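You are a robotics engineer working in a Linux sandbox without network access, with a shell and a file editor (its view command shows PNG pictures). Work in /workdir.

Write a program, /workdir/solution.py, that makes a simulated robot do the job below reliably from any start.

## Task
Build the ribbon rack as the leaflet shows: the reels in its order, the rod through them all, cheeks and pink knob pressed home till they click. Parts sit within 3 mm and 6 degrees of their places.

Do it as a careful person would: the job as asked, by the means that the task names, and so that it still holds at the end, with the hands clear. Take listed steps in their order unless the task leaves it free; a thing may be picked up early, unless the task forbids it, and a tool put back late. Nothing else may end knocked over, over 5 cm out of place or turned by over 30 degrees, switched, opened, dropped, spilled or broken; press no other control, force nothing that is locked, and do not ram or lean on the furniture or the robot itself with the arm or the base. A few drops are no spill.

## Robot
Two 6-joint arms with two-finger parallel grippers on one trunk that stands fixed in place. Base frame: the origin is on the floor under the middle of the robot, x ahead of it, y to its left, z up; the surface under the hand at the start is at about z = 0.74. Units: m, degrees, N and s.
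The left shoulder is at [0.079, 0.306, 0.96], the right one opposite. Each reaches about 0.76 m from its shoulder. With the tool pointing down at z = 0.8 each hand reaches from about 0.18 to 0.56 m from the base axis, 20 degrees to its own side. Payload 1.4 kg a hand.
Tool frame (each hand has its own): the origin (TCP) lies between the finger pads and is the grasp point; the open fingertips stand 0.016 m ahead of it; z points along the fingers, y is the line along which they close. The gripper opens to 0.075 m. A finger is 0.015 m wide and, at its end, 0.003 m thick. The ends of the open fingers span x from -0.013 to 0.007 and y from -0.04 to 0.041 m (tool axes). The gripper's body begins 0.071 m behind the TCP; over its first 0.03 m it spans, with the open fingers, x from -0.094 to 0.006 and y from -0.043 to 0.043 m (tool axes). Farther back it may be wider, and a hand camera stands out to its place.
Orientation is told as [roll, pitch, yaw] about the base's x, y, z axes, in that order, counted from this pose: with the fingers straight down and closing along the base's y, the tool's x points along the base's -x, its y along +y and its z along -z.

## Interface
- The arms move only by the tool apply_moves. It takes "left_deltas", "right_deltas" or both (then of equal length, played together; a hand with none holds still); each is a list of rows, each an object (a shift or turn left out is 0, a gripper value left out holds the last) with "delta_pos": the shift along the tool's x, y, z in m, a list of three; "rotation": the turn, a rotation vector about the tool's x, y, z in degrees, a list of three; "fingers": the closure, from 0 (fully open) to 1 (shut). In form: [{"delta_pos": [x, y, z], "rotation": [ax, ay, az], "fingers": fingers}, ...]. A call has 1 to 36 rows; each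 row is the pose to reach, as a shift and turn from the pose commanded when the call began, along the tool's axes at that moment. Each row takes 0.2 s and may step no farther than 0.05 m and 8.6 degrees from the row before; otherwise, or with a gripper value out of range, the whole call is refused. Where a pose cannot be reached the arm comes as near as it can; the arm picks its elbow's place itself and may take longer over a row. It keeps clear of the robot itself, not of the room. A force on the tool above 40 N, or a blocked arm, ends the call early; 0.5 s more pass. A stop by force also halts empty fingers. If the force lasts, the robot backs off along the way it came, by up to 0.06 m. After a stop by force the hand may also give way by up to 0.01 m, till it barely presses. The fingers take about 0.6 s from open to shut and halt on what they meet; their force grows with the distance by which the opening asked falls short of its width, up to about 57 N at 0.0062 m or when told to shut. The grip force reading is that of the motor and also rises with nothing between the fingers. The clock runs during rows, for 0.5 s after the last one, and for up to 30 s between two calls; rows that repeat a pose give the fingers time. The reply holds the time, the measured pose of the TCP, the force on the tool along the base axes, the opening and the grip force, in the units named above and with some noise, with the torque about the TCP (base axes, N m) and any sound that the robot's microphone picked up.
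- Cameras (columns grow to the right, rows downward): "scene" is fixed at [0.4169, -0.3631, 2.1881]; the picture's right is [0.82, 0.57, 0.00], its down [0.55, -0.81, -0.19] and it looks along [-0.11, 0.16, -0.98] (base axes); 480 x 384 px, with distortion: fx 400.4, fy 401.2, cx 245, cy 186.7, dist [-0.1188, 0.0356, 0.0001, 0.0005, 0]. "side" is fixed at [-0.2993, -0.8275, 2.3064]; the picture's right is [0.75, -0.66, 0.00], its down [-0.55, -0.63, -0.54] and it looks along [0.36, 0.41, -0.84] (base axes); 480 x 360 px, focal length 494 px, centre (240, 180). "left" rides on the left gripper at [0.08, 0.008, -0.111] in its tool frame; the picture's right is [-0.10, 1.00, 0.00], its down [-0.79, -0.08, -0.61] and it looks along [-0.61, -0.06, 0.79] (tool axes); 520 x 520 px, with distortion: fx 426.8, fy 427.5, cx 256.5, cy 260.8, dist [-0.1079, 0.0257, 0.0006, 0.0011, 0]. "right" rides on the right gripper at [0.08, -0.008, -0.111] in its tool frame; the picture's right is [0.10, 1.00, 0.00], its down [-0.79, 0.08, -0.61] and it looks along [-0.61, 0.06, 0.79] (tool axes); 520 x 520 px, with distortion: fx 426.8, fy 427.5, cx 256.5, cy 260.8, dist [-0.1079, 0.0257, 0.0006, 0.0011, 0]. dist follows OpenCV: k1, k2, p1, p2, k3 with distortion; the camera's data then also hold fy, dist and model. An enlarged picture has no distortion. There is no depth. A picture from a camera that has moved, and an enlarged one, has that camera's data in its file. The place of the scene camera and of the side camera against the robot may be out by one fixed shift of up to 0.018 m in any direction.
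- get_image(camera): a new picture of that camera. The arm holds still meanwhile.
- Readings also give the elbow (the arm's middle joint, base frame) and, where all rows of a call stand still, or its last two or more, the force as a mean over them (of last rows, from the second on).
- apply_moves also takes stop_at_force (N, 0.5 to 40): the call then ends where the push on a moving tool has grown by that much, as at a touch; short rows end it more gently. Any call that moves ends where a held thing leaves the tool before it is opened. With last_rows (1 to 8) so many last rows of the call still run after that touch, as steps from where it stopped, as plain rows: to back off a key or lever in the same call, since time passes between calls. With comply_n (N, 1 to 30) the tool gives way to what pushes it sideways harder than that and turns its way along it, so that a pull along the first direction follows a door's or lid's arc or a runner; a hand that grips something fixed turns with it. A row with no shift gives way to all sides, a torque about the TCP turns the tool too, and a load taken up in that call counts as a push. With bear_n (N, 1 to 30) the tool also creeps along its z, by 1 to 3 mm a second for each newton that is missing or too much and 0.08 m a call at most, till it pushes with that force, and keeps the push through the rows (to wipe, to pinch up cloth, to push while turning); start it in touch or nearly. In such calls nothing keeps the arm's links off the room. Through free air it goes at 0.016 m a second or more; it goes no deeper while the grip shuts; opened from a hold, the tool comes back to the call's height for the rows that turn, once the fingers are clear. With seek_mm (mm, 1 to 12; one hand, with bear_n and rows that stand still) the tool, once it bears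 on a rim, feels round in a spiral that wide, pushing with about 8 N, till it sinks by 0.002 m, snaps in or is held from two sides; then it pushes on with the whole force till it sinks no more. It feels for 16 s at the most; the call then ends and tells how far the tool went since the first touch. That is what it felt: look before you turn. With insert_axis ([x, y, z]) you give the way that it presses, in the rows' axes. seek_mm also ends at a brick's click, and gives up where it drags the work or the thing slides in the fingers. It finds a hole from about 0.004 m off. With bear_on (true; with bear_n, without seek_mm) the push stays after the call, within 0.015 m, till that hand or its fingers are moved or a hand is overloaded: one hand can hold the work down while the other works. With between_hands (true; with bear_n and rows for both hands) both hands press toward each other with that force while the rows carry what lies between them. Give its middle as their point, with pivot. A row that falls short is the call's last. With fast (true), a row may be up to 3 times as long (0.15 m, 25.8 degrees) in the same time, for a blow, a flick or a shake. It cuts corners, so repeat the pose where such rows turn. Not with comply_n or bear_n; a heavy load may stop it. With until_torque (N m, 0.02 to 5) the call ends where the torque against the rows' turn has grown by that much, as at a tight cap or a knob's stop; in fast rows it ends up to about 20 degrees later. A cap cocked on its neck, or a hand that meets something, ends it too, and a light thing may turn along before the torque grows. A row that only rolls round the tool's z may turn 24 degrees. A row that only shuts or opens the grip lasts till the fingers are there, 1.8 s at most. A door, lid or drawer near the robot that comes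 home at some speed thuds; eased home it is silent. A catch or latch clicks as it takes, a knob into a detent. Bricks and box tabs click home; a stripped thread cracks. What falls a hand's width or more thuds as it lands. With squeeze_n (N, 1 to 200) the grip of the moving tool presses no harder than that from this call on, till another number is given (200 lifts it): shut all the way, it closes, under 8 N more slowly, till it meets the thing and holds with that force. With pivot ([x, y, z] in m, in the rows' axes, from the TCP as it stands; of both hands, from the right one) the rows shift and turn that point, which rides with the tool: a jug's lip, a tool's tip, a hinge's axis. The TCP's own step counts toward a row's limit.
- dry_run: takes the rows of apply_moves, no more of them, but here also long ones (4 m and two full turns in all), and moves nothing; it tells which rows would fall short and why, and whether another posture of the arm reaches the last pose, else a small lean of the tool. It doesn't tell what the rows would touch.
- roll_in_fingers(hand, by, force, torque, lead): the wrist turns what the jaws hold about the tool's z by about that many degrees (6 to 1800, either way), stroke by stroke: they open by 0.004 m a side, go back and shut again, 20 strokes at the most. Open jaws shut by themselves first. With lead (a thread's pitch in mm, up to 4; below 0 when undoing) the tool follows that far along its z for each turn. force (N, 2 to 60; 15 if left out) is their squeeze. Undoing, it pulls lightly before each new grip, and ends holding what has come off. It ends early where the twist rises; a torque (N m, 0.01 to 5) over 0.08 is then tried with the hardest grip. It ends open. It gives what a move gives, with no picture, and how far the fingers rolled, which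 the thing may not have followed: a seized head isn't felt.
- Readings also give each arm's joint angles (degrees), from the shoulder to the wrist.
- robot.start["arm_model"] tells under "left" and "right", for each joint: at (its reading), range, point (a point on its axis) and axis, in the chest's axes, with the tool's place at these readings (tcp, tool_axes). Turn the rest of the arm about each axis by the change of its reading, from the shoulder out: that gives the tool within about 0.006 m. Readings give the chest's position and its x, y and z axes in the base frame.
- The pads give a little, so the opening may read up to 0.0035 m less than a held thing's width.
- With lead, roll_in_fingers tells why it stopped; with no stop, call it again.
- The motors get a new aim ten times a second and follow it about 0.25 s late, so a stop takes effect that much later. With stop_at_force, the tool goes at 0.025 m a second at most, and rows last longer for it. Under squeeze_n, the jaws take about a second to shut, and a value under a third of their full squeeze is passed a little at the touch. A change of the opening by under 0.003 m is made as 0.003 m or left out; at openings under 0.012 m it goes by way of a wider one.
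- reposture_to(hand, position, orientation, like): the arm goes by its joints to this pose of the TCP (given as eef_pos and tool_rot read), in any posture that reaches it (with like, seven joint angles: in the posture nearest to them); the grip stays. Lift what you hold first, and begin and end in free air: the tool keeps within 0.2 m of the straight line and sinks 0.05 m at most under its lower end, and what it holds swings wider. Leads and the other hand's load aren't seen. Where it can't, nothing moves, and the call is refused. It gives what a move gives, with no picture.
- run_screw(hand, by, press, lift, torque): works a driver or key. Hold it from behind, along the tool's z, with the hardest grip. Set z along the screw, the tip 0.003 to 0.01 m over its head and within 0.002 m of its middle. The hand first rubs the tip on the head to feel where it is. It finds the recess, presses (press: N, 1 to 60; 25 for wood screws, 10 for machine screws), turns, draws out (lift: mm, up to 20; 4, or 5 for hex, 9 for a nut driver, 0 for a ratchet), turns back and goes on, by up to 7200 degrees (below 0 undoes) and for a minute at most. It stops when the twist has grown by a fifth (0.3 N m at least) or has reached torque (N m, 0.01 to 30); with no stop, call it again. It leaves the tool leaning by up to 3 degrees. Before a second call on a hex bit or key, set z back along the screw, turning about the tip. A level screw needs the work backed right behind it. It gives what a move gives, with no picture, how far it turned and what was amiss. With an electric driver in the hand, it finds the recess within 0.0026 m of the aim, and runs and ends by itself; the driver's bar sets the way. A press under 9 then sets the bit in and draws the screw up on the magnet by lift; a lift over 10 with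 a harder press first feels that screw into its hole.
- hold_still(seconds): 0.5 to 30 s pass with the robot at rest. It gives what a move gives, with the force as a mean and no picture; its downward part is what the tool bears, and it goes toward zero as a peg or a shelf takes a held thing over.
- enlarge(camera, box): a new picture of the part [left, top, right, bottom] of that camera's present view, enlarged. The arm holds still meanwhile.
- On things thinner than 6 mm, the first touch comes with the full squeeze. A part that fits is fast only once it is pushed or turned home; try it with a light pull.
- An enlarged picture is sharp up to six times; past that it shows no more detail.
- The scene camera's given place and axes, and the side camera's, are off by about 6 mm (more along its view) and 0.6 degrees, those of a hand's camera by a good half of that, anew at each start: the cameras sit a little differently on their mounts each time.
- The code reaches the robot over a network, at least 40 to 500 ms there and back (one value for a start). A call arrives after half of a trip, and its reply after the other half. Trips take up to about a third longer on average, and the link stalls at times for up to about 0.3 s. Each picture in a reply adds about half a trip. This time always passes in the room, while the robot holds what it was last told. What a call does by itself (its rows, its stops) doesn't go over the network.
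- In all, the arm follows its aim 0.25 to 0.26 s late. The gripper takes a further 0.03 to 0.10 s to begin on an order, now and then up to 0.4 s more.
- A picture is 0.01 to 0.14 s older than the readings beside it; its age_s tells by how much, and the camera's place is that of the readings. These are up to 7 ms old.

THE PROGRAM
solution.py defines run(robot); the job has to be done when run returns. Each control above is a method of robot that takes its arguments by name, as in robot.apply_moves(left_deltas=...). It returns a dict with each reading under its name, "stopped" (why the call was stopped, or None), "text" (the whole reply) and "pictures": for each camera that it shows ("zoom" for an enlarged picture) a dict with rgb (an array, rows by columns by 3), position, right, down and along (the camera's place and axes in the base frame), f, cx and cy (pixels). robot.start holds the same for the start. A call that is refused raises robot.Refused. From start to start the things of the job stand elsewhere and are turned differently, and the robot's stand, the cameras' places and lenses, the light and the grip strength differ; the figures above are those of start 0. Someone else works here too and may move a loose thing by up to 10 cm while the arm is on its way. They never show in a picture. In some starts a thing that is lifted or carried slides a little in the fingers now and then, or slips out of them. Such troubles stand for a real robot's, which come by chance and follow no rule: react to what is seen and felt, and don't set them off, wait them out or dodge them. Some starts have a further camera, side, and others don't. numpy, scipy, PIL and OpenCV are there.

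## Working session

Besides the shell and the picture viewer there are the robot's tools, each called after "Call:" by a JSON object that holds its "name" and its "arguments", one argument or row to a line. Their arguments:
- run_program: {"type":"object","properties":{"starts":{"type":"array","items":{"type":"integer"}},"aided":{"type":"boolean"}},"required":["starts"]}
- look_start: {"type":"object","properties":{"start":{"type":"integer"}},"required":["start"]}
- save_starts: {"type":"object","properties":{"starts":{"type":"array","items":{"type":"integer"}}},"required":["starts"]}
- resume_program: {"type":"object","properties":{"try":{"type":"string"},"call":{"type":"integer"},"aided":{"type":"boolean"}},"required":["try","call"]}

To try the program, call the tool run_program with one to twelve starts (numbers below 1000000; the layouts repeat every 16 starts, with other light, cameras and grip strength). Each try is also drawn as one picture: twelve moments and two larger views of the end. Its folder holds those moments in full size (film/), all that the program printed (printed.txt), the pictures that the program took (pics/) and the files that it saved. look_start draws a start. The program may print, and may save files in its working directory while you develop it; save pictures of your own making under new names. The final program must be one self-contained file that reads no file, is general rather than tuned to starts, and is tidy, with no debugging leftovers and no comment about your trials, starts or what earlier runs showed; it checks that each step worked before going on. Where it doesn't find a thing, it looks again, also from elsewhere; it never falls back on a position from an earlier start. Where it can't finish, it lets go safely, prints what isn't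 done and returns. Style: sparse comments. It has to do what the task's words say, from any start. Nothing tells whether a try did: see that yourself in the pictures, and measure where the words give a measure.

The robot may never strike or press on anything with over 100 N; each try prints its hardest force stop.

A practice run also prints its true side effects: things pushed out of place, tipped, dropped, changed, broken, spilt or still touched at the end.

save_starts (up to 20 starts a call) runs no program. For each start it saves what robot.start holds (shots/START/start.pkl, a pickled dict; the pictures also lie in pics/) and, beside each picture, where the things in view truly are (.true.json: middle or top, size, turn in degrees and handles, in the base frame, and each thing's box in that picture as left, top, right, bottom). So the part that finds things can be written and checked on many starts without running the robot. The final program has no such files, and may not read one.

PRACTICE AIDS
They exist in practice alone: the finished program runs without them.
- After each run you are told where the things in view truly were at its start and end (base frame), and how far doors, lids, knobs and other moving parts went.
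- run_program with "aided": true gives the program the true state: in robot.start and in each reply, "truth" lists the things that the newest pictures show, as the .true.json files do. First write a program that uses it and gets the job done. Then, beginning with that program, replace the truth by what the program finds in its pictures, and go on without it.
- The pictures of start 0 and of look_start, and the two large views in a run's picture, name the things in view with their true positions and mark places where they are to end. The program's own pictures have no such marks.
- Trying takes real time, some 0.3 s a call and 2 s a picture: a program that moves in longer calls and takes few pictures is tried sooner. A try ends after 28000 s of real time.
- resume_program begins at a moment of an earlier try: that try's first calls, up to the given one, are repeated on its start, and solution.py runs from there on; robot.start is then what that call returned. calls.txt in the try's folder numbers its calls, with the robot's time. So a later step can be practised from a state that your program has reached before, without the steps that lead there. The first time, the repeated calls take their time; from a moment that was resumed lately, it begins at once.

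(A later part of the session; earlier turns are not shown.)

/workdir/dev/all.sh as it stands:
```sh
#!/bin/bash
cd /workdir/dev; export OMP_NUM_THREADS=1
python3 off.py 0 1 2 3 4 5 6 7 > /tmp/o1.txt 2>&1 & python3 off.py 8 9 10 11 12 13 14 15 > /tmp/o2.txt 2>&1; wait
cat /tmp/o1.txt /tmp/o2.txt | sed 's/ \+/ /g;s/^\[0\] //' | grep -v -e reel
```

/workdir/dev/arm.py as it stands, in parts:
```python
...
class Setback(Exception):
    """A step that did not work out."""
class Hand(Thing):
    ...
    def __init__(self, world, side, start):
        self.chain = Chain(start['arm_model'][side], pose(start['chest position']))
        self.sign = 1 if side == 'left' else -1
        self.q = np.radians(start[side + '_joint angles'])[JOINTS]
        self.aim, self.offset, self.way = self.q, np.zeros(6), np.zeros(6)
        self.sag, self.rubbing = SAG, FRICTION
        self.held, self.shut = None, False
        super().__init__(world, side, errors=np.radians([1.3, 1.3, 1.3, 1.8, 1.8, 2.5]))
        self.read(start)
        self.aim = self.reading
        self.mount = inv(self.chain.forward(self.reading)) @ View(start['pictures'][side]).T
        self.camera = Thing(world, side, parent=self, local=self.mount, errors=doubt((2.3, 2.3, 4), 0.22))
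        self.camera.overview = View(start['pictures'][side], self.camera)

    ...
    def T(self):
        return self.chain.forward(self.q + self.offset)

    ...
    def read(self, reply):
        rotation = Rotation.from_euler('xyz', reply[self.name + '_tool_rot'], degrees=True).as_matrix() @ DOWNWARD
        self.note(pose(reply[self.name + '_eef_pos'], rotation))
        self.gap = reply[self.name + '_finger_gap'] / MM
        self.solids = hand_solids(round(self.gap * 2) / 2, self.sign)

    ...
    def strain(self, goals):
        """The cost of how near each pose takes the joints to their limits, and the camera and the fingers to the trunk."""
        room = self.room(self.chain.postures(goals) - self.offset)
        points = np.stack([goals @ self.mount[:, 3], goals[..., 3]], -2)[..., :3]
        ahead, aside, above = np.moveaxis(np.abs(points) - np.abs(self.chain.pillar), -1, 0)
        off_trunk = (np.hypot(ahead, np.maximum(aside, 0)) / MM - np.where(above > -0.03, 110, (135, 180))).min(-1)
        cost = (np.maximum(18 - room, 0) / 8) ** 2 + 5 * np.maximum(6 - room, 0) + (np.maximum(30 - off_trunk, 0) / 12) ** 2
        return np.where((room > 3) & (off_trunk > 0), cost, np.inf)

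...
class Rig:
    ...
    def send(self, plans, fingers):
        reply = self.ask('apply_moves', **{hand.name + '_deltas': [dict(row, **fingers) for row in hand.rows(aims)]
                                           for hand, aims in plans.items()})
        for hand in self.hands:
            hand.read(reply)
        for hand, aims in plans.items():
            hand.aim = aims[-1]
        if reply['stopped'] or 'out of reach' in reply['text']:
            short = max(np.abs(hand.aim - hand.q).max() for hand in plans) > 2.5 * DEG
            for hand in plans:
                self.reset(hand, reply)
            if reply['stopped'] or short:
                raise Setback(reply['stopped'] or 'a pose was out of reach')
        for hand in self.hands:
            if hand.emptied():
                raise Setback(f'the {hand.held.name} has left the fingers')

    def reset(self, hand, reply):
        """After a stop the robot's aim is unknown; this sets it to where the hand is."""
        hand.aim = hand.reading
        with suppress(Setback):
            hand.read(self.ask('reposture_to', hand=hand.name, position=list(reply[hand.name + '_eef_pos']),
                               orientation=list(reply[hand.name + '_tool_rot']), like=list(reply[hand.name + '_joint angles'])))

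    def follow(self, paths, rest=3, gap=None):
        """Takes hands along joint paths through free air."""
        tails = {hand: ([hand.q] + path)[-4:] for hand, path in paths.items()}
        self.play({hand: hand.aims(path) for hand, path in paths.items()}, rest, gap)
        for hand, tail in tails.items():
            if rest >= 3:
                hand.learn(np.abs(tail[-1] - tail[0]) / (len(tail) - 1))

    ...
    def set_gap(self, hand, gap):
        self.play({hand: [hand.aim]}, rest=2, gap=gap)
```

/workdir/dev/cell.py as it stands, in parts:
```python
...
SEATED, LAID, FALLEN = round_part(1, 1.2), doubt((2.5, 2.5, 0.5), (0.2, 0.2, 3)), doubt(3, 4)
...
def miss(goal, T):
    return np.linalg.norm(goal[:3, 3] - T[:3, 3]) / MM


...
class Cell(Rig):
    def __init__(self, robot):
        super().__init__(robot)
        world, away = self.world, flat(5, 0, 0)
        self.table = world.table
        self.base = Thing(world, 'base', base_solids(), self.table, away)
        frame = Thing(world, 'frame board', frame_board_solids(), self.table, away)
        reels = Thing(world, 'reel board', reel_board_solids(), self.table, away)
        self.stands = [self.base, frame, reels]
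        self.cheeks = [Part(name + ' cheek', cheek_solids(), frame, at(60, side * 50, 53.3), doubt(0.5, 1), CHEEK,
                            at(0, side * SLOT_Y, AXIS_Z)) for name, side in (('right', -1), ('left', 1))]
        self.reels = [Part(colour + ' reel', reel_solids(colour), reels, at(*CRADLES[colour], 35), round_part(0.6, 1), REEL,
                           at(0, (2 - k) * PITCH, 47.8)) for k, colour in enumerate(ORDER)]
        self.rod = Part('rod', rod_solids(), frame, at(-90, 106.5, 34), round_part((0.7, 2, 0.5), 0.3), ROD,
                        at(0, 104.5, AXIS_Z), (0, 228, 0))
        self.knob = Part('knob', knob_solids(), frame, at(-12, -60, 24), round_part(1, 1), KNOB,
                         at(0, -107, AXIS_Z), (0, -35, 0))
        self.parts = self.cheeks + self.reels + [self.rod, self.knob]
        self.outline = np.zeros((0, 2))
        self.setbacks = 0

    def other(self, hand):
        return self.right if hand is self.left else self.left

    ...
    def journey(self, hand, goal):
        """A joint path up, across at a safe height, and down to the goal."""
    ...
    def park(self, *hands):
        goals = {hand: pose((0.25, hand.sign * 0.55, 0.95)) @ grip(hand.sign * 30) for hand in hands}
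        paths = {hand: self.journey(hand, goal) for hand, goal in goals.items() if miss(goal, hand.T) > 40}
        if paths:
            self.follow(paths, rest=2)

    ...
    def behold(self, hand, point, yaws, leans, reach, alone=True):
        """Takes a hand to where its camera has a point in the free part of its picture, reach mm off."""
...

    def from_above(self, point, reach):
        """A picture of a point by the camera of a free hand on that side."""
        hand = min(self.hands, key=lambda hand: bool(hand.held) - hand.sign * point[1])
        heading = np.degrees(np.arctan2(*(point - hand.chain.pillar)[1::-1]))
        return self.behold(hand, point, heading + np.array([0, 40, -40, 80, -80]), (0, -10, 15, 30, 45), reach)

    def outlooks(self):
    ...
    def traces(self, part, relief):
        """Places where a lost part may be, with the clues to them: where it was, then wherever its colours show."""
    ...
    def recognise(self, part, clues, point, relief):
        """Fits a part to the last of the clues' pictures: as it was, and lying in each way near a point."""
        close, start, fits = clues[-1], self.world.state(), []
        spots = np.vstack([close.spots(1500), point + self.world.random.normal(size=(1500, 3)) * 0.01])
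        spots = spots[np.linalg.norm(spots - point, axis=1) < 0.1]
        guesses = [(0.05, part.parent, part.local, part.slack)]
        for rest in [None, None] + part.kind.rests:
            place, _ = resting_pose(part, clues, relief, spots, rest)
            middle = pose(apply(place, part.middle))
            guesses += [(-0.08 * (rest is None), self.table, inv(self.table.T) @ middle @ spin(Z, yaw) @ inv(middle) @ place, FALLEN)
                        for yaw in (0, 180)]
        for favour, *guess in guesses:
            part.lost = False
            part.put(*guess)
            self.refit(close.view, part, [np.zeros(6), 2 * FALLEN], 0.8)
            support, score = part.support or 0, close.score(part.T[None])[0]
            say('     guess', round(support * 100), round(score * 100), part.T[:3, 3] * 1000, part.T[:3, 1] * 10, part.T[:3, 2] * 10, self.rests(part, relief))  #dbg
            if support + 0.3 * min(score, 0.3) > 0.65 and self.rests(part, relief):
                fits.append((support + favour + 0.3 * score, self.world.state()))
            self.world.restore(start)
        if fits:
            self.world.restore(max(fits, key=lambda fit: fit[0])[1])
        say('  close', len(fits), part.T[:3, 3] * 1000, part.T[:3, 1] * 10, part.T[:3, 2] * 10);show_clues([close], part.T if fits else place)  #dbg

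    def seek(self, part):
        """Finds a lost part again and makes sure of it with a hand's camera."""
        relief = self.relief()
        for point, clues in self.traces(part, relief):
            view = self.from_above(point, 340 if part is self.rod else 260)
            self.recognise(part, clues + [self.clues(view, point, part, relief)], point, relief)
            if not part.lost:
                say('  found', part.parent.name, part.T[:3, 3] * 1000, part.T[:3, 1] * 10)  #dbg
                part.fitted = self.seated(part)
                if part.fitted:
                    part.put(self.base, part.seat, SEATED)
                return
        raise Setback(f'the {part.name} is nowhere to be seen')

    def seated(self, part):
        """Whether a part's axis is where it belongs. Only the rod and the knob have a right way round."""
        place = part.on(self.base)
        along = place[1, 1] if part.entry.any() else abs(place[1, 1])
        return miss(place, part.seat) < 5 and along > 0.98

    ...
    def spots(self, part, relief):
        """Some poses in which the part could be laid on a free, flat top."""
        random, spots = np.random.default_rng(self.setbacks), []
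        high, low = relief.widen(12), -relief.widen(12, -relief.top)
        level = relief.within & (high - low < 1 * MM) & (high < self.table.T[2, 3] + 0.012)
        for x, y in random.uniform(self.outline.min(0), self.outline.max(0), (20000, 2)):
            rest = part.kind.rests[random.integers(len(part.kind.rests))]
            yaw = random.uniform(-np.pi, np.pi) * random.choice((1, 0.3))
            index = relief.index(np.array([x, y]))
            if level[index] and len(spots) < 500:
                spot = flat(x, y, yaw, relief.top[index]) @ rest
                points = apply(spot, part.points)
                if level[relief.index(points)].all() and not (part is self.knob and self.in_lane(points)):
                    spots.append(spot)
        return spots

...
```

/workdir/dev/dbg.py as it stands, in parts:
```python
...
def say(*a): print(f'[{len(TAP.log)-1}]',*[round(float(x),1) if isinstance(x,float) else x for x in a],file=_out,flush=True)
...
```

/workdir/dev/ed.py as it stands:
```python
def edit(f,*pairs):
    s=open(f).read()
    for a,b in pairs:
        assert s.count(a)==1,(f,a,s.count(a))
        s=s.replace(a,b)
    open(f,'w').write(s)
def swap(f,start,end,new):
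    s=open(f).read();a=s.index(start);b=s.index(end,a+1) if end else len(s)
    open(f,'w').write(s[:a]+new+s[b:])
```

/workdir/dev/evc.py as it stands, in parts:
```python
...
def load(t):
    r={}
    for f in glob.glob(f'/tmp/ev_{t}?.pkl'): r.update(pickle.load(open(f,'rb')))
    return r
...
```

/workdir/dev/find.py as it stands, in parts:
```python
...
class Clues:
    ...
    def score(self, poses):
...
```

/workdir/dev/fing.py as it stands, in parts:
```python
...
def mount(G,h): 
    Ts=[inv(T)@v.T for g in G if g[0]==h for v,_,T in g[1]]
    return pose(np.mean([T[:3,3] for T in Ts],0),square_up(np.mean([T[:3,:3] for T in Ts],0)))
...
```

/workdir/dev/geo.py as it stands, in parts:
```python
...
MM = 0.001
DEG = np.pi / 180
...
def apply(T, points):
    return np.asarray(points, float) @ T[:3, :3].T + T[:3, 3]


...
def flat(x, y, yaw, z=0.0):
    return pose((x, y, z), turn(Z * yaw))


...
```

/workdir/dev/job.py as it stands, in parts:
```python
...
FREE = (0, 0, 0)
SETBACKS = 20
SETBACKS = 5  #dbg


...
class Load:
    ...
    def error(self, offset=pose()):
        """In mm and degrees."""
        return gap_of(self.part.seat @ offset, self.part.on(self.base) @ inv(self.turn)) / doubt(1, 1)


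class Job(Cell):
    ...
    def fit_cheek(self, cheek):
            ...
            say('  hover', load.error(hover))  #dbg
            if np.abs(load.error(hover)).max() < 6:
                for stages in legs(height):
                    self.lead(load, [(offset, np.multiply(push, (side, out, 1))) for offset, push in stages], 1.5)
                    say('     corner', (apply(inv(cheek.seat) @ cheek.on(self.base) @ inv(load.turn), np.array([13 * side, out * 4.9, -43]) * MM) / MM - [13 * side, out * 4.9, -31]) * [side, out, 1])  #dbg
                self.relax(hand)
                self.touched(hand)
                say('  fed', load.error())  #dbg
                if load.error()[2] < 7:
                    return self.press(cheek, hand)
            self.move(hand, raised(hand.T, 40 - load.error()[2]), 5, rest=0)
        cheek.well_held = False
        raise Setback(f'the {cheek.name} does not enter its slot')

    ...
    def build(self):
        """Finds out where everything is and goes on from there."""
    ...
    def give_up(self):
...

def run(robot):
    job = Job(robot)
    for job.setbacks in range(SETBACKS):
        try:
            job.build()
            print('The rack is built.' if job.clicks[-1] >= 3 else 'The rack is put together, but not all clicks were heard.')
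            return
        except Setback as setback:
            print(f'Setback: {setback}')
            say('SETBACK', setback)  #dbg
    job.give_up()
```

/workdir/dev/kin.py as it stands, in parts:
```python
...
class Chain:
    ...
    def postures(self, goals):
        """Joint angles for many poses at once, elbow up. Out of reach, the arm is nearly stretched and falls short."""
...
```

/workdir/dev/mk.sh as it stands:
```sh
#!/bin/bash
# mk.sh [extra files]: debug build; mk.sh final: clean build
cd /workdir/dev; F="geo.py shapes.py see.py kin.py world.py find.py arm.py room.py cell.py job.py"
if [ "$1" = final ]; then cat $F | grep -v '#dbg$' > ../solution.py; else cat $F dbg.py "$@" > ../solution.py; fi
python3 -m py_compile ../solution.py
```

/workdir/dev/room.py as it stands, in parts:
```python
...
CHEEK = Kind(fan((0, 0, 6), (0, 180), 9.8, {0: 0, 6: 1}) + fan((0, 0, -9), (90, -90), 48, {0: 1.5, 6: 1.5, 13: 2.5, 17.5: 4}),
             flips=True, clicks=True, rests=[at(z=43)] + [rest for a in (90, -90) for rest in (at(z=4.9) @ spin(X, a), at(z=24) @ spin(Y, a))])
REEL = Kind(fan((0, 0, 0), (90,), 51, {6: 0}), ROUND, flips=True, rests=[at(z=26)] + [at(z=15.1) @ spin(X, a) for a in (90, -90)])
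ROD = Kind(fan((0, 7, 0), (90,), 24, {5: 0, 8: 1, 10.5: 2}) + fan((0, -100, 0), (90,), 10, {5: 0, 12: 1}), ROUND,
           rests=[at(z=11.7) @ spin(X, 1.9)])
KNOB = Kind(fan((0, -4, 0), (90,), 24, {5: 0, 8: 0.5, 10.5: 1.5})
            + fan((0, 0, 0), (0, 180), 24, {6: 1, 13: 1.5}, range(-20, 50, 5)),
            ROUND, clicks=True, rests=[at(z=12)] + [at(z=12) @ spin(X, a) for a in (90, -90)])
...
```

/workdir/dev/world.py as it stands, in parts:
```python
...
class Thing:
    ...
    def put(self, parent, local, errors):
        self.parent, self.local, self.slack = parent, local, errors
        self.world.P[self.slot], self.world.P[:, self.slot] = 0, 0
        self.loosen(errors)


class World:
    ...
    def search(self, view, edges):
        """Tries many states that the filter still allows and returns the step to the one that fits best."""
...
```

View /tmp/m.png

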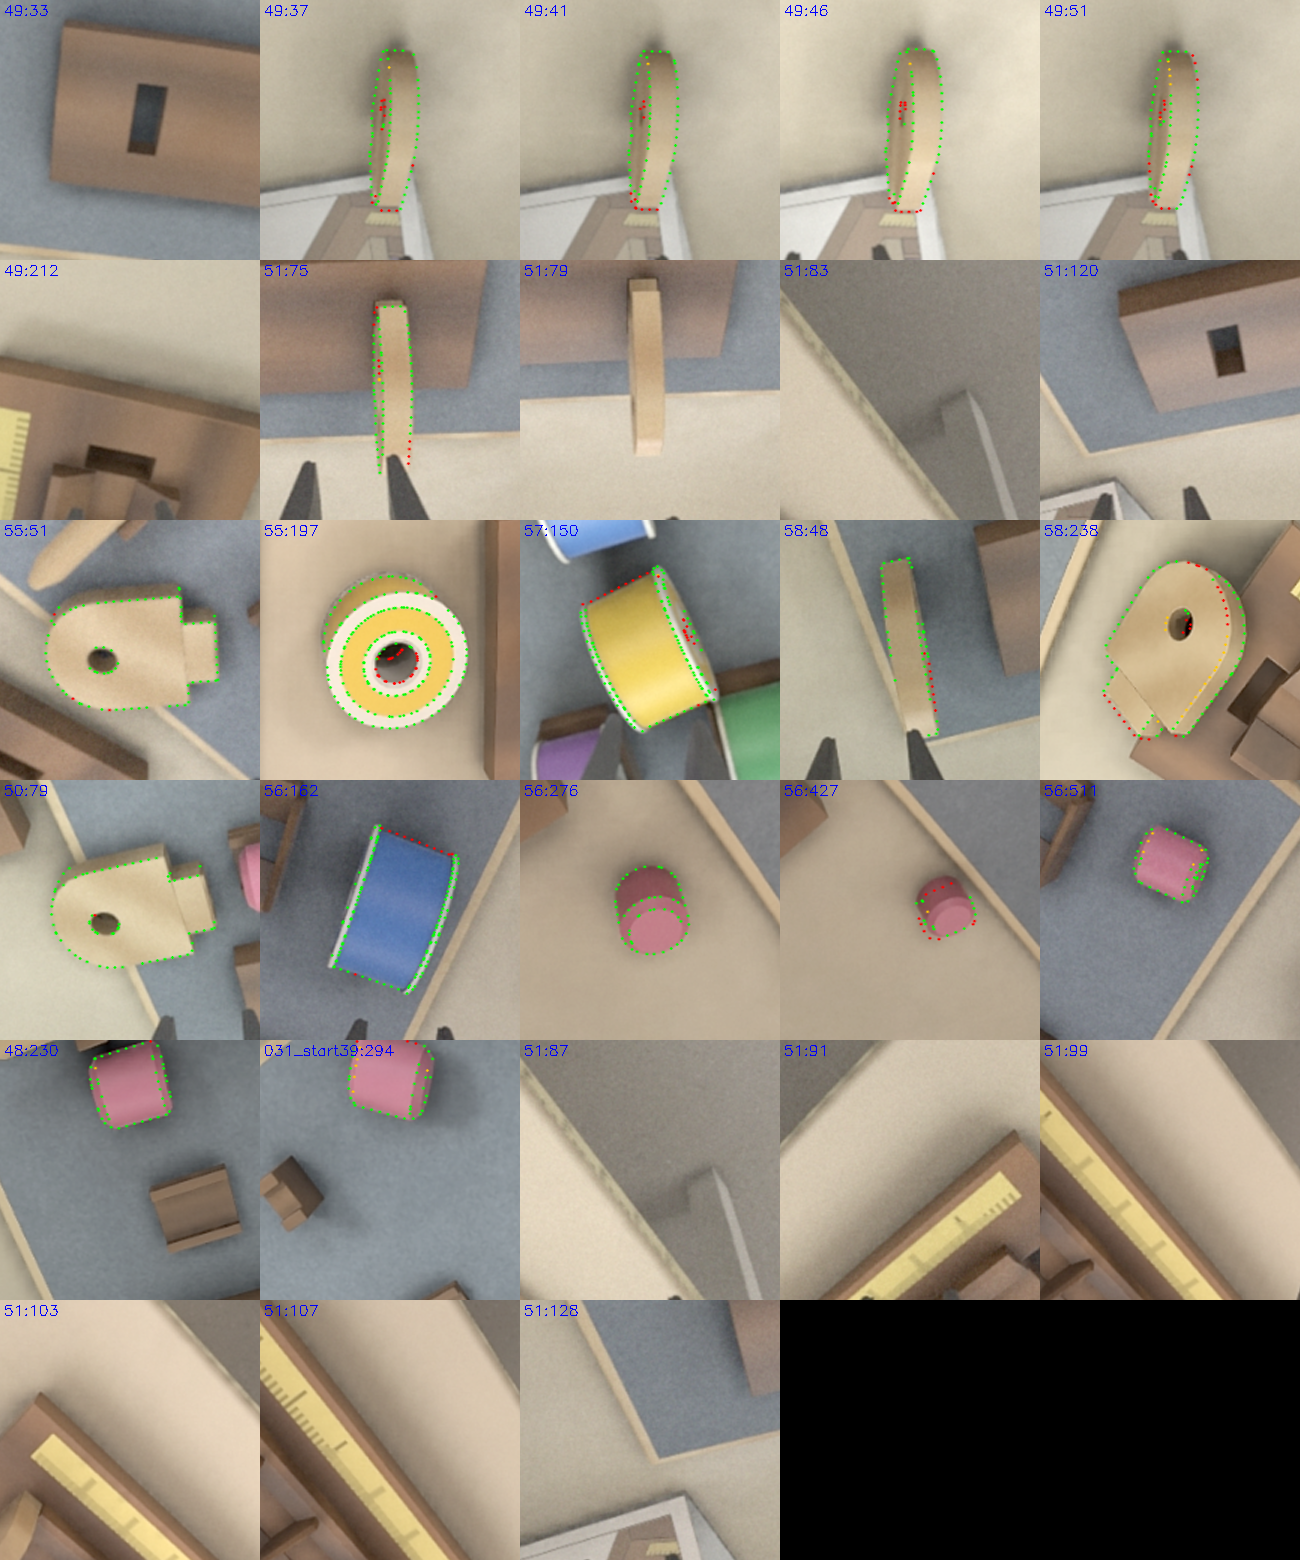

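```bash
cd /workdir/dev; python3 - <<'E'
from ed import *
edit('cell.py',("""    def from_above(self, point, reach):
        \"\"\"A picture of a point by the camera of a free hand on that side.\"\"\"
        hand = min(self.hands, key=lambda hand: bool(hand.held) - hand.sign * point[1])
        heading = np.degrees(np.arctan2(*(point - hand.chain.pillar)[1::-1]))
        return self.behold(hand, point, heading + np.array([0, 40, -40, 80, -80]), (0, -10, 15, 30, 45), reach)
""","""    def from_above(self, point, reach, along=None):
        \"\"\"A picture of a point by the camera of a free hand on that side; if a line is given, aslant along it.\"\"\"
        hand = min(self.hands, key=lambda hand: bool(hand.held) - hand.sign * point[1])
        if along is None:
            along, turns, leans = point - hand.chain.pillar, (0, 40, -40, 80, -80), (0, -10, 15, 30, 45)
        else:
            turns, leans = (0, 180, 25, -25, 155, 205, 50, -50, 130, 230), (15, 30)
        return self.behold(hand, point, np.degrees(np.arctan2(along[1], along[0])) + np.array(turns), leans, reach)
"""),
("""            support, score = part.support or 0, close.score(part.T[None])[0]
""","""            support, score = part.support or 0, np.mean([clue.score(part.T[None]) for clue in clues])
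"""))
swap('cell.py','    def seek(self','    def seated(','''    def seek(self, part):
        """Finds a lost part again and makes sure of it with a hand's camera, from two sides."""
        relief, reach = self.relief(), 340 if part is self.rod else 260
        for point, clues in self.traces(part, relief):
            clues.append(self.clues(self.from_above(point, reach), point, part, relief))
            self.recognise(part, clues, point, relief)
            if not part.lost:
                point = apply(part.T, part.middle)
                clues.append(self.clues(self.from_above(point, reach, part.T[:3, 1]), point, part, relief))
                self.recognise(part, clues, point, relief)
                say('  found', part.parent.name, part.T[:3, 3] * 1000, part.T[:3, 1] * 10, part.T[:3, 2] * 10)  #dbg
                part.fitted = self.seated(part)
                if part.fitted:
                    part.put(self.base, part.seat, SEATED)
                return
        raise Setback(f'the {part.name} is nowhere to be seen')

''')
edit('cell.py',("""        self.setbacks = 0
""","""        self.setbacks = []
"""),("default_rng(self.setbacks)","default_rng(len(self.setbacks))"))
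edit('arm.py',("""        self.held, self.shut = None, False
""","""        self.held, self.shut, self.barred = None, False, []
"""),
("""        \"\"\"The cost of how near each pose takes the joints to their limits, and the camera and the fingers to the trunk.\"\"\"
        room = self.room(self.chain.postures(goals) - self.offset)
        points = np.stack([goals @ self.mount[:, 3], goals[..., 3]], -2)[..., :3]
        ahead, aside, above = np.moveaxis(np.abs(points) - np.abs(self.chain.pillar), -1, 0)
        off_trunk = (np.hypot(ahead, np.maximum(aside, 0)) / MM - np.where(above > -0.03, 110, (135, 180))).min(-1)
        cost = (np.maximum(18 - room, 0) / 8) ** 2 + 5 * np.maximum(6 - room, 0) + (np.maximum(30 - off_trunk, 0) / 12) ** 2
""","""        \"\"\"The cost of how near each pose takes the joints to their limits or to where they failed, and the hand to the trunk.\"\"\"
        q = self.chain.postures(goals) - self.offset
        room = self.room(q)
        x, y, z = np.moveaxis(np.stack([goals @ self.mount[:, 3], goals[..., 3]], -2)[..., :3], -1, 0)
        ahead, aside, above = x - self.chain.pillar[0], np.abs(y) - abs(self.chain.pillar[1]), z - self.chain.pillar[2]
        off_trunk = (np.hypot(np.maximum(ahead, 0), np.maximum(aside, 0)) / MM - np.where(above > -0.03, 110, (138, 180))).min(-1)
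        cost = (np.maximum(18 - room, 0) / 8) ** 2 + 5 * np.maximum(6 - room, 0) + (np.maximum(30 - off_trunk, 0) / 12) ** 2
        cost += sum(15 * np.exp(-((q - failed) ** 2).sum(-1) / (20 * DEG) ** 2) for failed in self.barred)
"""),
("""            short = max(np.abs(hand.aim - hand.q).max() for hand in plans) > 2.5 * DEG
            for hand in plans:
                self.reset(hand, reply)
""","""            short = [hand for hand in plans if np.abs(hand.aim - hand.q).max() > 2.5 * DEG]
            for hand in plans:
                self.reset(hand, reply)
                if hand in short and f'{hand.name} hand out of reach' in reply['text']:
                    hand.barred.append(hand.q)
"""))
edit('job.py',("""SETBACKS = 20
SETBACKS = 5  #dbg
""","""SETBACKS, REPEATS = 20, 5
SETBACKS, REPEATS = 8, 3  #dbg
"""),
("""                if load.error()[2] < 7:
""","""                if load.error()[2] < 7 and np.hypot(*load.error()[:2]) < 10:
"""))
swap('job.py','def run(robot)',None,'''def run(robot):
    job = Job(robot)
    while len(job.setbacks) < SETBACKS and max(map(job.setbacks.count, job.setbacks), default=0) < REPEATS:
        try:
            job.build()
            print('The rack is built.' if job.clicks[-1] >= 3 else 'The rack is put together, but not all clicks were heard.')
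            return
        except Setback as setback:
            job.setbacks.append(str(setback))
            print(f'Setback: {setback}')
            say('SETBACK', setback)  #dbg
    job.give_up()
''')
E
grep -h "fed" ../runs/03[01]_*/out.txt | head -0; python3 - <<'E'
import glob,re,numpy as np
v=[]
for f in glob.glob('/workdir/runs/03[01]_*/out.txt'):
    L=open(f).read().split('\n');last=None
    for l in L:
        m=re.search(r'fed \[([^\]]*)\]',l)
        if m: last=np.array(m.group(1).split(),float)
        if 'press 8' in l and last is not None and l.count('[')==2: v.append(np.hypot(*last[:2]))
print(len(v),np.sort(v)[-6:])
E
cp /tmp/o1.txt /tmp/o1_old.txt; cp /tmp/o2.txt /tmp/o2_old.txt; ./mk.sh; ./all.sh > /tmp/all_new.txt; cat /tmp/o1_old.txt /tmp/o2_old.txt | sed 's/ \+/ /g;s/^\[0\] //' | grep -v -e reel > /tmp/all_old.txt; diff <(grep -v '^[0-9]' /tmp/all_old.txt) <(grep -v '^[0-9]' /tmp/all_new.txt) | cut -c1-120 | head -60
```

```text
43 [1.00498756 1.0198039  1.1045361  1.20415946 1.20415946 1.5132746 ]
2,3c2,3
< station 242 17.2 25.7 -> 4.7 inf 23.0 [ 454. -146.] 0 [379. -71.] -30
< route right cheek 4.7 4.7 left yaw -12 lean 20 slope 0 9.8 True
---
> station 242 17.2 26.9 -> 5.6 inf 24.3 [ 454. -146.] 0 [379. -71.] -30
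> route right cheek 5.6 5.6 left yaw -12 lean 20 slope 0 9.8 True
5,6c5,6
< station 150 inf 0.0 -> 23.7 0.0 0.0 [379. -71.] -30 [379. -71.] -5
< route rod 4.2 4.2 left yaw -102 lean 25 slope -10 24 True
---
> station 150 inf 0.0 -> 24.9 0.0 0.0 [379. -71.] -30 [379. -71.] -5
> route rod 5.5 5.5 left yaw -102 lean 23 slope -20 24 True
16c16
< station 164 35.3 76.4 -> 1.1 48.0 35.5 [564. 40.] -4 [439. 90.] 6
---
> station 164 35.3 80.2 -> 1.1 51.9 39.4 [564. 40.] -4 [439. 90.] 6
19,20c19,20
< station 90 48.0 0.0 -> 35.5 0.0 0.0 [439. 90.] 6 [439. 15.] 6
< route rod 4.7 4.7 left yaw -84 lean 25 slope -10 24 True
---
> station 90 51.9 0.0 -> 39.4 0.0 0.0 [439. 90.] 6 [439. 15.] 6
> route rod 8.6 8.6 left yaw -84 lean 25 slope -10 24 True
23c23
< station 191 13.8 inf -> 0.5 21.6 19.8 [509. 20.] -22 [384. 20.] 0
---
> station 191 13.8 inf -> 0.5 22.3 20.5 [509. 20.] -22 [384. 20.] 0
26,27c26,27
< station 78 21.6 0.0 -> 21.6 0.0 0.0 [384. 20.] 0 [384. 20.] 0
< route rod 4.9 4.9 left yaw -83 lean 25 slope -10 24 True
---
> station 78 22.3 0.0 -> 22.3 0.0 0.0 [384. 20.] 0 [384. 20.] 0
> route rod 5.6 5.6 left yaw -83 lean 25 slope -10 24 True
30c30
< station 276 1.0 19.2 -> 1.0 19.2 17.1 [385. 3.] -4 [385. 3.] -4
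---
> station 276 1.0 19.5 -> 1.0 19.5 17.4 [385. 3.] -4 [385. 3.] -4
33,34c33,34
< station 276 19.2 0.0 -> 19.2 0.0 0.0 [385. 3.] -4 [385. 3.] -4
< route rod 6.0 6.0 left yaw -73 lean 25 slope -10 24 True
---
> station 276 19.5 0.0 -> 19.5 0.0 0.0 [385. 3.] -4 [385. 3.] -4
> route rod 6.2 6.2 left yaw -73 lean 23 slope -20 24 True
39c39
< route left cheek 0.0 0.0 left yaw 11 lean 15 slope 0 9.8 True
---
> route left cheek 0.1 0.1 left yaw 11 lean 10 slope 0 9.8 True
44c44
< station 187 12.1 33.8 -> 0.5 26.7 25.9 [473. 3.] 11 [348. 28.] 12
---
> station 187 12.1 33.8 -> 0.6 26.7 25.9 [473. 3.] 11 [348. 28.] 12
66c66
< route right cheek 23.7 4.7 left yaw -2 lean 15 slope 0 9.8 False
---
> route right cheek 26.6 4.7 left yaw -2 lean 15 slope 0 9.8 False
70c70
< route knob inf 14.0 left yaw -2 lean 15 slope 0 24 False
---
> route knob inf 14.1 left yaw -2 lean 15 slope 0 24 False
```

```bash
cd /workdir/dev; sed -i 's/(138, 180)/(135, 180)/' arm.py; cat > e15.py <<'E'


_travel = Cell.travel
_dropped = set()
_R = []
def _dtravel(self, hand, goal, alone=True, **options):
    if not _R:
        seed = int(TAP.start['pictures']['scene']['rgb'].sum())
        _R.extend([np.random.default_rng(seed), np.random.default_rng(seed + 1), 0])
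    part = hand.held
    if part and part not in _dropped and miss(goal, hand.T) > 100:
        _dropped.add(part)
        if _R[0].random() < {CHEEK: 0.3, REEL: 0.17, ROD: 0.35, KNOB: 0.35}[part.kind] and not self.setbacks[2:]:
            if alone: self.park(self.other(hand))
            path = self.journey(hand, goal)
            self.follow({hand: path[:max(2, int(len(path) * _R[0].uniform(0.15, 0.9)))]}, rest=0)
            say('DROP', part.name, part.T[:3, 3] * 1000)
            self.set_gap(hand, hand.gap + 15)
            self.set_gap(hand, 0)
    _travel(self, hand, goal, alone, **options)
    if alone and _R[2] < 1 and not any(p.lost for p in self.parts) and _R[1].random() < 0.04:
        _R[2] += 1
        stand = min(self.stands, key=lambda s: miss(goal, s.T));a = _R[1].uniform(0, 6.28);d = _R[1].uniform(0.02, 0.1)
        stand.local = stand.local @ flat(d * np.cos(a), d * np.sin(a), _R[1].normal() * 8 * DEG, 0)
        say('SHIFT', stand.name, d * 1000, a * 57)
Cell.travel = _dtravel
E
grep -n "def flat" -A3 geo.py; ./mk.sh e15.py
```

```text
50:def flat(x, y, yaw, z=0.0):
51-    return pose((x, y, z), turn(Z * yaw))
52-
53-
```

Call:
{"name": "run_program", "arguments": {
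  "starts": [49,50,51,55,57,58,59,60]
}}

```text
start 49: the program ran to its end; ended at 462 s after 148 calls; force stops 0; side effects: none; picture: runs/033_start49/film.png
truly, at the start (base frame, m): ribbon rack base middle [0.439, 0.073, 0.759], turned -110.0 degrees; red ribbon reel middle [0.49, -0.326, 0.775], turned -1.0 degrees; yellow ribbon reel middle [0.371, -0.289, 0.775], turned -1.0 degrees; green ribbon reel middle [0.493, -0.176, 0.775], turned 0.0 degrees; blue ribbon reel middle [0.372, -0.209, 0.775], turned -1.0 degrees; purple ribbon reel middle [0.491, -0.251, 0.775], turned -1.0 degrees; rack rod middle [0.319, 0.402, 0.774], turned -10.0 degrees; rack cheek middle [0.476, 0.42, 0.782], turned -100.0 degrees; rack cheek middle [0.458, 0.322, 0.782], turned -100.0 degrees; end knob middle [0.386, 0.325, 0.764], turned -10.0 degrees; ribbon rack frame parts board middle [0.408, 0.382, 0.756], turned -100.0 degrees; ribbon rack reel parts board middle [0.431, -0.25, 0.754], turned -91.0 degrees; doll quilt middle [0.641, -0.482, 0.759], its own corners [[0.617, -0.525, 0.741], [0.552, -0.471, 0.741], [0.772, -0.483, 0.741], [0.724, -0.597, 0.741]], 26% lying open
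truly, at the end (base frame, m): ribbon rack base middle [0.439, 0.073, 0.759], turned -110.0 degrees; red ribbon reel middle [0.49, -0.326, 0.775], turned -1.0 degrees; yellow ribbon reel middle [0.371, -0.289, 0.775], turned -1.0 degrees; green ribbon reel middle [0.493, -0.176, 0.775], turned 0.0 degrees; blue ribbon reel middle [0.372, -0.209, 0.775], turned -1.0 degrees; purple ribbon reel middle [0.491, -0.251, 0.775], turned -1.0 degrees; rack rod middle [0.319, 0.402, 0.774], turned -10.0 degrees; rack cheek middle [0.616, 0.209, 0.745], turned -40.0 degrees; rack cheek middle [0.408, -0.011, 0.78], turned 70.0 degrees; end knob middle [0.385, 0.325, 0.764], turned -10.0 degrees; ribbon rack frame parts board middle [0.408, 0.382, 0.756], turned -100.0 degrees; ribbon rack reel parts board middle [0.431, -0.25, 0.754], turned -91.0 degrees; doll quilt middle [0.641, -0.482, 0.759], its own corners [[0.617, -0.525, 0.741], [0.552, -0.471, 0.741], [0.772, -0.483, 0.741], [0.724, -0.597, 0.741]], 26% lying open
Setback: the right cheek has left the fingers
Setback: the left cheek has left the fingers
Setback: no hand can take the left cheek
Setback: no hand can take the left cheek
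Setback: no hand can take the left cheek
Not fitted: left cheek, red reel, yellow reel, green reel, blue reel, purple reel, rod, knob

start 50: the program ran to its end; ended at 1351 s after 538 calls; force stops 0; side effects: none; picture: runs/033_start50/film.png
truly, at the start (base frame, m): ribbon rack base middle [0.564, 0.041, 0.759], turned -94.0 degrees; red ribbon reel middle [0.569, -0.336, 0.775], turned 1.0 degrees; yellow ribbon reel middle [0.449, -0.302, 0.775], turned 1.0 degrees; green ribbon reel middle [0.568, -0.186, 0.775], turned 2.0 degrees; blue ribbon reel middle [0.448, -0.222, 0.775], turned 1.0 degrees; purple ribbon reel middle [0.568, -0.261, 0.775], turned 1.0 degrees; rack rod middle [0.422, 0.355, 0.774], turned 6.0 degrees; rack cheek middle [0.568, 0.417, 0.782], turned -84.0 degrees; rack cheek middle [0.578, 0.317, 0.782], turned -84.0 degrees; end knob middle [0.507, 0.3, 0.764], turned 6.0 degrees; ribbon rack reel parts board middle [0.508, -0.262, 0.754], turned -89.0 degrees; ribbon rack frame parts board middle [0.513, 0.361, 0.756], turned -84.0 degrees
truly, at the end (base frame, m): ribbon rack base middle [0.443, 0.026, 0.759], turned -83.0 degrees; red ribbon reel middle [0.435, 0.093, 0.787], turned 7.0 degrees; yellow ribbon reel middle [0.439, 0.059, 0.787], turned 7.0 degrees; green ribbon reel middle [0.443, 0.025, 0.787], turned 7.0 degrees; blue ribbon reel middle [0.447, -0.008, 0.787], turned 7.0 degrees; purple ribbon reel middle [0.452, -0.042, 0.787], turned -173.0 degrees; rack rod middle [0.443, 0.029, 0.79], turned 7.0 degrees; rack cheek middle [0.432, 0.114, 0.78], turned -84.0 degrees; rack cheek middle [0.454, -0.062, 0.78], turned -83.0 degrees; end knob middle [0.457, -0.079, 0.79],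 turned 7.0 degrees; ribbon rack frame parts board middle [0.513, 0.361, 0.756], turned -84.0 degrees; ribbon rack reel parts board middle [0.51, -0.262, 0.754], turned -89.0 degrees
Setback: the left cheek has left the fingers
Setback: stopped in row 7 (left hand): the held thing left the tool; the commanded pose is now the measured one
Setback: the knob is not where it was
Setback: the knob lies the other way round
Setback: the knob lies the other way round
The rack is built.

start 51: the program ran to its end; ended at 1135 s after 291 calls; force stops 0; side effects: none; picture: runs/033_start51/film.png
truly, at the start (base frame, m): ribbon rack base middle [0.509, 0.02, 0.759], turned -112.0 degrees; red ribbon reel middle [0.533, -0.371, 0.775], turned -3.0 degrees; yellow ribbon reel middle [0.415, -0.328, 0.775], turned -3.0 degrees; green ribbon reel middle [0.542, -0.221, 0.775], turned -3.0 degrees; blue ribbon reel middle [0.42, -0.248, 0.775], turned -3.0 degrees; purple ribbon reel middle [0.537, -0.296, 0.775], turned -3.0 degrees; rack rod middle [0.388, 0.337, 0.774], turned 7.0 degrees; rack cheek middle [0.532, 0.402, 0.782], turned -83.0 degrees; rack cheek middle [0.544, 0.302, 0.782], turned -83.0 degrees; end knob middle [0.474, 0.284, 0.764], turned 7.0 degrees; ribbon rack frame parts board middle [0.479, 0.345, 0.756], turned -83.0 degrees; ribbon rack reel parts board middle [0.477, -0.292, 0.754], turned -93.0 degrees
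truly, at the end (base frame, m): ribbon rack base middle [0.389, -0.004, 0.759], turned -90.0 degrees; red ribbon reel middle [0.533, -0.371, 0.775], turned -3.0 degrees; yellow ribbon reel middle [0.415, -0.328, 0.775], turned -3.0 degrees; green ribbon reel middle [0.542, -0.221, 0.775], turned -3.0 degrees; blue ribbon reel middle [0.42, -0.248, 0.775], turned -3.0 degrees; purple ribbon reel middle [0.537, -0.296, 0.775], turned -3.0 degrees; rack rod middle [0.388, 0.337, 0.774], turned 7.0 degrees; rack cheek middle [0.662, 0.414, 0.764], turned -87.0 degrees; rack cheek middle [0.388, -0.093, 0.78], turned -91.0 degrees; end knob middle [0.474, 0.284, 0.764], turned 7.0 degrees; ribbon rack reel parts board middle [0.477, -0.292, 0.754], turned -93.0 degrees; ribbon rack frame parts board middle [0.478, 0.345, 0.756], turned -83.0 degrees
Setback: the left cheek has left the fingers
Setback: the left cheek is nowhere to be seen
Setback: the left cheek is nowhere to be seen
Setback: no hand can take the left cheek
Setback: no hand can take the left cheek
Setback: no hand can take the left cheek
Not fitted: left cheek, red reel, yellow reel, green reel, blue reel, purple reel, rod, knob

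start 55: the program ran to its end; ended at 708 s after 245 calls; force stops 0; side effects: none; picture: runs/033_start55/film.png
truly, at the start (base frame, m): ribbon rack base middle [0.518, -0.138, 0.759], turned -84.0 degrees; red ribbon reel middle [0.512, -0.533, 0.775], turned 1.0 degrees; yellow ribbon reel middle [0.392, -0.499, 0.775], turned 1.0 degrees; green ribbon reel middle [0.511, -0.383, 0.775], turned 1.0 degrees; blue ribbon reel middle [0.391, -0.419, 0.775], turned 1.0 degrees; purple ribbon reel middle [0.511, -0.458, 0.775], turned 1.0 degrees; rack rod middle [0.364, 0.163, 0.774], turned 5.0 degrees; rack cheek middle [0.51, 0.223, 0.782], turned -85.0 degrees; rack cheek middle [0.519, 0.123, 0.782], turned -85.0 degrees; end knob middle [0.449, 0.107, 0.764], turned 5.0 degrees; ribbon rack frame parts board middle [0.455, 0.168, 0.756], turned -85.0 degrees; ribbon rack reel parts board middle [0.451, -0.458, 0.754], turned -89.0 degrees
truly, at the end (base frame, m): ribbon rack base middle [0.451, -0.115, 0.759], turned -78.0 degrees; red ribbon reel middle [0.436, -0.048, 0.787], turned 12.0 degrees; yellow ribbon reel middle [0.444, -0.082, 0.787], turned 12.0 degrees; green ribbon reel middle [0.642, -0.158, 0.766], turned 12.0 degrees; blue ribbon reel middle [0.392, -0.419, 0.775], turned -179.0 degrees; purple ribbon reel middle [0.512, -0.458, 0.775], turned 1.0 degrees; rack rod middle [0.364, 0.162, 0.774], turned 5.0 degrees; rack cheek middle [0.432, -0.028, 0.78], turned -78.0 degrees; rack cheek middle [0.47, -0.202, 0.78], turned -78.0 degrees; end knob middle [0.448, 0.106, 0.764], turned 5.0 degrees; ribbon rack reel parts board middle [0.452, -0.459, 0.754], turned -89.0 degrees
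Setback: the right cheek has left the fingers
Setback: the yellow reel has left the fingers
Setback: the green reel has left the fingers
Setback: no hand can take the green reel
Setback: no hand can take the green reel
Setback: no hand can take the green reel
Not fitted: green reel, blue reel, purple reel, rod, knob

start 57: the program ran to its end; ended at 373 s after 163 calls; force stops 0; side effects: none; picture: runs/033_start57/film.png
truly, at the start (base frame, m): ribbon rack base middle [0.421, -0.127, 0.759], turned -102.0 degrees; red ribbon reel middle [0.477, -0.507, 0.775], turned 5.0 degrees; yellow ribbon reel middle [0.355, -0.481, 0.775], turned 5.0 degrees; green ribbon reel middle [0.466, -0.357, 0.775], turned 5.0 degrees; blue ribbon reel middle [0.349, -0.402, 0.775], turned 5.0 degrees; purple ribbon reel middle [0.471, -0.432, 0.775], turned 5.0 degrees; rack rod middle [0.35, 0.182, 0.774], turned -2.0 degrees; rack cheek middle [0.502, 0.222, 0.782], turned -92.0 degrees; rack cheek middle [0.499, 0.123, 0.782], turned -92.0 degrees; end knob middle [0.426, 0.115, 0.764], turned -2.0 degrees; ribbon rack reel parts board middle [0.412, -0.437, 0.754], turned -86.0 degrees; ribbon rack frame parts board middle [0.441, 0.175, 0.756], turned -92.0 degrees
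truly, at the end (base frame, m): ribbon rack base middle [0.417, -0.127, 0.759], turned -80.0 degrees; red ribbon reel middle [0.405, -0.06, 0.787], turned -170.0 degrees; yellow ribbon reel middle [0.413, -0.402, 0.774], turned -174.0 degrees; green ribbon reel middle [0.466, -0.357, 0.775], turned -175.0 degrees; blue ribbon reel middle [0.349, -0.402, 0.775], turned -175.0 degrees; purple ribbon reel middle [0.472, -0.432, 0.775], turned -175.0 degrees; rack rod middle [0.35, 0.182, 0.774], turned -2.0 degrees; rack cheek middle [0.401, -0.039, 0.78], turned -81.0 degrees; rack cheek middle [0.433, -0.214, 0.78], turned -79.0 degrees; end knob middle [0.426, 0.115, 0.764], turned -2.0 degrees; ribbon rack reel parts board middle [0.412, -0.437, 0.754], turned -85.0 degrees
Setback: the yellow reel has left the fingers
Setback: no hand can take the yellow reel
Setback: no hand can take the yellow reel
Setback: no hand can take the yellow reel
Not fitted: yellow reel, green reel, blue reel, purple reel, rod, knob

start 58: the program ran to its end; ended at 321 s after 105 calls; force stops 0; side effects: none; picture: runs/033_start58/film.png
truly, at the start (base frame, m): ribbon rack base middle [0.514, -0.039, 0.759], turned -104.0 degrees; red ribbon reel middle [0.528, -0.416, 0.775], turned 1.0 degrees; yellow ribbon reel middle [0.407, -0.384, 0.775], turned 1.0 degrees; green ribbon reel middle [0.525, -0.266, 0.775], turned 2.0 degrees; blue ribbon reel middle [0.406, -0.304, 0.775], turned 2.0 degrees; purple ribbon reel middle [0.526, -0.341, 0.775], turned 1.0 degrees; rack rod middle [0.394, 0.301, 0.774], turned -4.0 degrees; rack cheek middle [0.547, 0.337, 0.782], turned -94.0 degrees; rack cheek middle [0.541, 0.238, 0.782], turned -94.0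 degrees; end knob middle [0.469, 0.232, 0.764], turned -4.0 degrees; ribbon rack frame parts board middle [0.484, 0.291, 0.756], turned -94.0 degrees; ribbon rack reel parts board middle [0.467, -0.342, 0.754], turned -89.0 degrees
truly, at the end (base frame, m): ribbon rack base middle [0.393, -0.017, 0.759], turned -89.0 degrees; red ribbon reel middle [0.528, -0.416, 0.775], turned 1.0 degrees; yellow ribbon reel middle [0.407, -0.384, 0.775], turned 1.0 degrees; green ribbon reel middle [0.525, -0.266, 0.775], turned 2.0 degrees; blue ribbon reel middle [0.406, -0.304, 0.775], turned 2.0 degrees; purple ribbon reel middle [0.526, -0.341, 0.775], turned 1.0 degrees; rack rod middle [0.394, 0.301, 0.774], turned -4.0 degrees; rack cheek middle [0.548, 0.338, 0.782], turned -95.0 degrees; rack cheek middle [0.518, 0.308, 0.767], turned -3.0 degrees; end knob middle [0.469, 0.232, 0.764], turned -4.0 degrees; ribbon rack reel parts board middle [0.467, -0.342, 0.754], turned -89.0 degrees; ribbon rack frame parts board middle [0.484, 0.291, 0.756], turned -94.0 degrees
Setback: the right cheek has left the fingers
Setback: stopped in row 36 (left hand): the held thing left the tool; the commanded pose is now the measured one
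Setback: no hand can take the right cheek
Setback: no hand can take the right cheek
Setback: no hand can take the right cheek
Not fitted: right cheek, left cheek, red reel, yellow reel, green reel, blue reel, purple reel, rod, knob

start 59: the program ran to its end; ended at 774 s after 174 calls; force stops 0; side effects: none; picture: runs/033_start59/film.png
truly, at the start (base frame, m): ribbon rack base middle [0.514, 0.024, 0.759], turned -88.0 degrees; red ribbon reel middle [0.515, -0.368, 0.775], turned -6.0 degrees; yellow ribbon reel middle [0.399, -0.321, 0.775], turned -6.0 degrees; green ribbon reel middle [0.53, -0.218, 0.775], turned -5.0 degrees; blue ribbon reel middle [0.407, -0.241, 0.775], turned -5.0 degrees; purple ribbon reel middle [0.523, -0.293, 0.775], turned -6.0 degrees; rack rod middle [0.392, 0.306, 0.774], turned 18.0 degrees; rack cheek middle [0.522, 0.396, 0.782], turned -72.0 degrees; rack cheek middle [0.552, 0.301, 0.782], turned -72.0 degrees; end knob middle [0.487, 0.269, 0.764], turned 18.0 degrees; ribbon rack reel parts board middle [0.463, -0.287, 0.754], turned -96.0 degrees; ribbon rack frame parts board middle [0.48, 0.33, 0.756], turned -72.0 degrees
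truly, at the end (base frame, m): ribbon rack base middle [0.345, 0.018, 0.759], turned -85.0 degrees; red ribbon reel middle [0.515, -0.368, 0.775], turned 170.0 degrees; yellow ribbon reel middle [0.399, -0.322, 0.775], turned -6.0 degrees; green ribbon reel middle [0.53, -0.219, 0.775], turned 175.0 degrees; blue ribbon reel middle [0.407, -0.242, 0.775], turned 163.0 degrees; purple ribbon reel middle [0.523, -0.293, 0.775], turned 154.0 degrees; rack rod middle [0.392, 0.306, 0.774], turned 18.0 degrees; rack cheek middle [0.522, 0.396, 0.782], turned -72.0 degrees; rack cheek middle [0.352, -0.071, 0.78], turned -84.0 degrees; end knob middle [0.487, 0.269, 0.764], turned 18.0 degrees; ribbon rack frame parts board middle [0.48, 0.33, 0.756], turned -72.0 degrees; ribbon rack reel parts board middle [0.463, -0.288, 0.754], turned -96.0 degrees
Setback: the right cheek is not where it was
Setback: the left cheek is not where it was
Setback: the left cheek is not where it was
Setback: the left cheek is not where it was
Not fitted: left cheek, red reel, yellow reel, green reel, blue reel, purple reel, rod, knob

start 60: the program ran to its end; ended at 1002 s after 331 calls; force stops 0; side effects: none; picture: runs/033_start60/film.png
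truly, at the start (base frame, m): ribbon rack base middle [0.42, 0.016, 0.759], turned -96.0 degrees; red ribbon reel middle [0.444, -0.368, 0.775], turned 3.0 degrees; yellow ribbon reel middle [0.322, -0.339, 0.775], turned 3.0 degrees; green ribbon reel middle [0.436, -0.218, 0.775], turned 4.0 degrees; blue ribbon reel middle [0.318, -0.259, 0.775], turned 3.0 degrees; purple ribbon reel middle [0.44, -0.293, 0.775], turned 3.0 degrees; rack rod middle [0.263, 0.322, 0.774], turned -5.0 degrees; rack cheek middle [0.417, 0.357, 0.782], turned -95.0 degrees; rack cheek middle [0.409, 0.257, 0.782], turned -95.0 degrees; end knob middle [0.337, 0.253, 0.764], turned -4.0 degrees; ribbon rack frame parts board middle [0.353, 0.312, 0.756], turned -95.0 degrees; ribbon rack reel parts board middle [0.38, -0.296, 0.754], turned -87.0 degrees; leaflet middle [0.703, -0.017, 0.873], turned -79.0 degrees
truly, at the end (base frame, m): ribbon rack base middle [0.354, 0.02, 0.759], turned -79.0 degrees; red ribbon reel middle [0.617, -0.178, 0.766], turned 11.0 degrees; yellow ribbon reel middle [0.322, -0.339, 0.775], turned 3.0 degrees; green ribbon reel middle [0.436, -0.218, 0.775], turned -176.0 degrees; blue ribbon reel middle [0.318, -0.259, 0.775], turned -174.0 degrees; purple ribbon reel middle [0.44, -0.293, 0.775], turned -177.0 degrees; rack rod middle [0.263, 0.322, 0.774], turned -5.0 degrees; rack cheek middle [0.337, 0.107, 0.78], turned -80.0 degrees; rack cheek middle [0.371, -0.068, 0.78], turned -78.0 degrees; end knob middle [0.336, 0.253, 0.764], turned -4.0 degrees; ribbon rack frame parts board middle [0.353, 0.312, 0.756], turned -95.0 degrees; ribbon rack reel parts board middle [0.38, -0.296, 0.754], turned -87.0 degrees; doll quilt middle [0.591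, -0.532, 0.759], its own corners [[0.567, -0.575, 0.741], [0.502, -0.521, 0.741], [0.722, -0.533, 0.741], [0.674, -0.647, 0.741]], 26% lying open
Setback: the red reel has left the fingers
Setback: the red reel is not where it was
Setback: the red reel is nowhere to be seen
Setback: the red reel is nowhere to be seen
Setback: the red reel is nowhere to be seen
Not fitted: red reel, yellow reel, green reel, blue reel, purple reel, rod, knob
```

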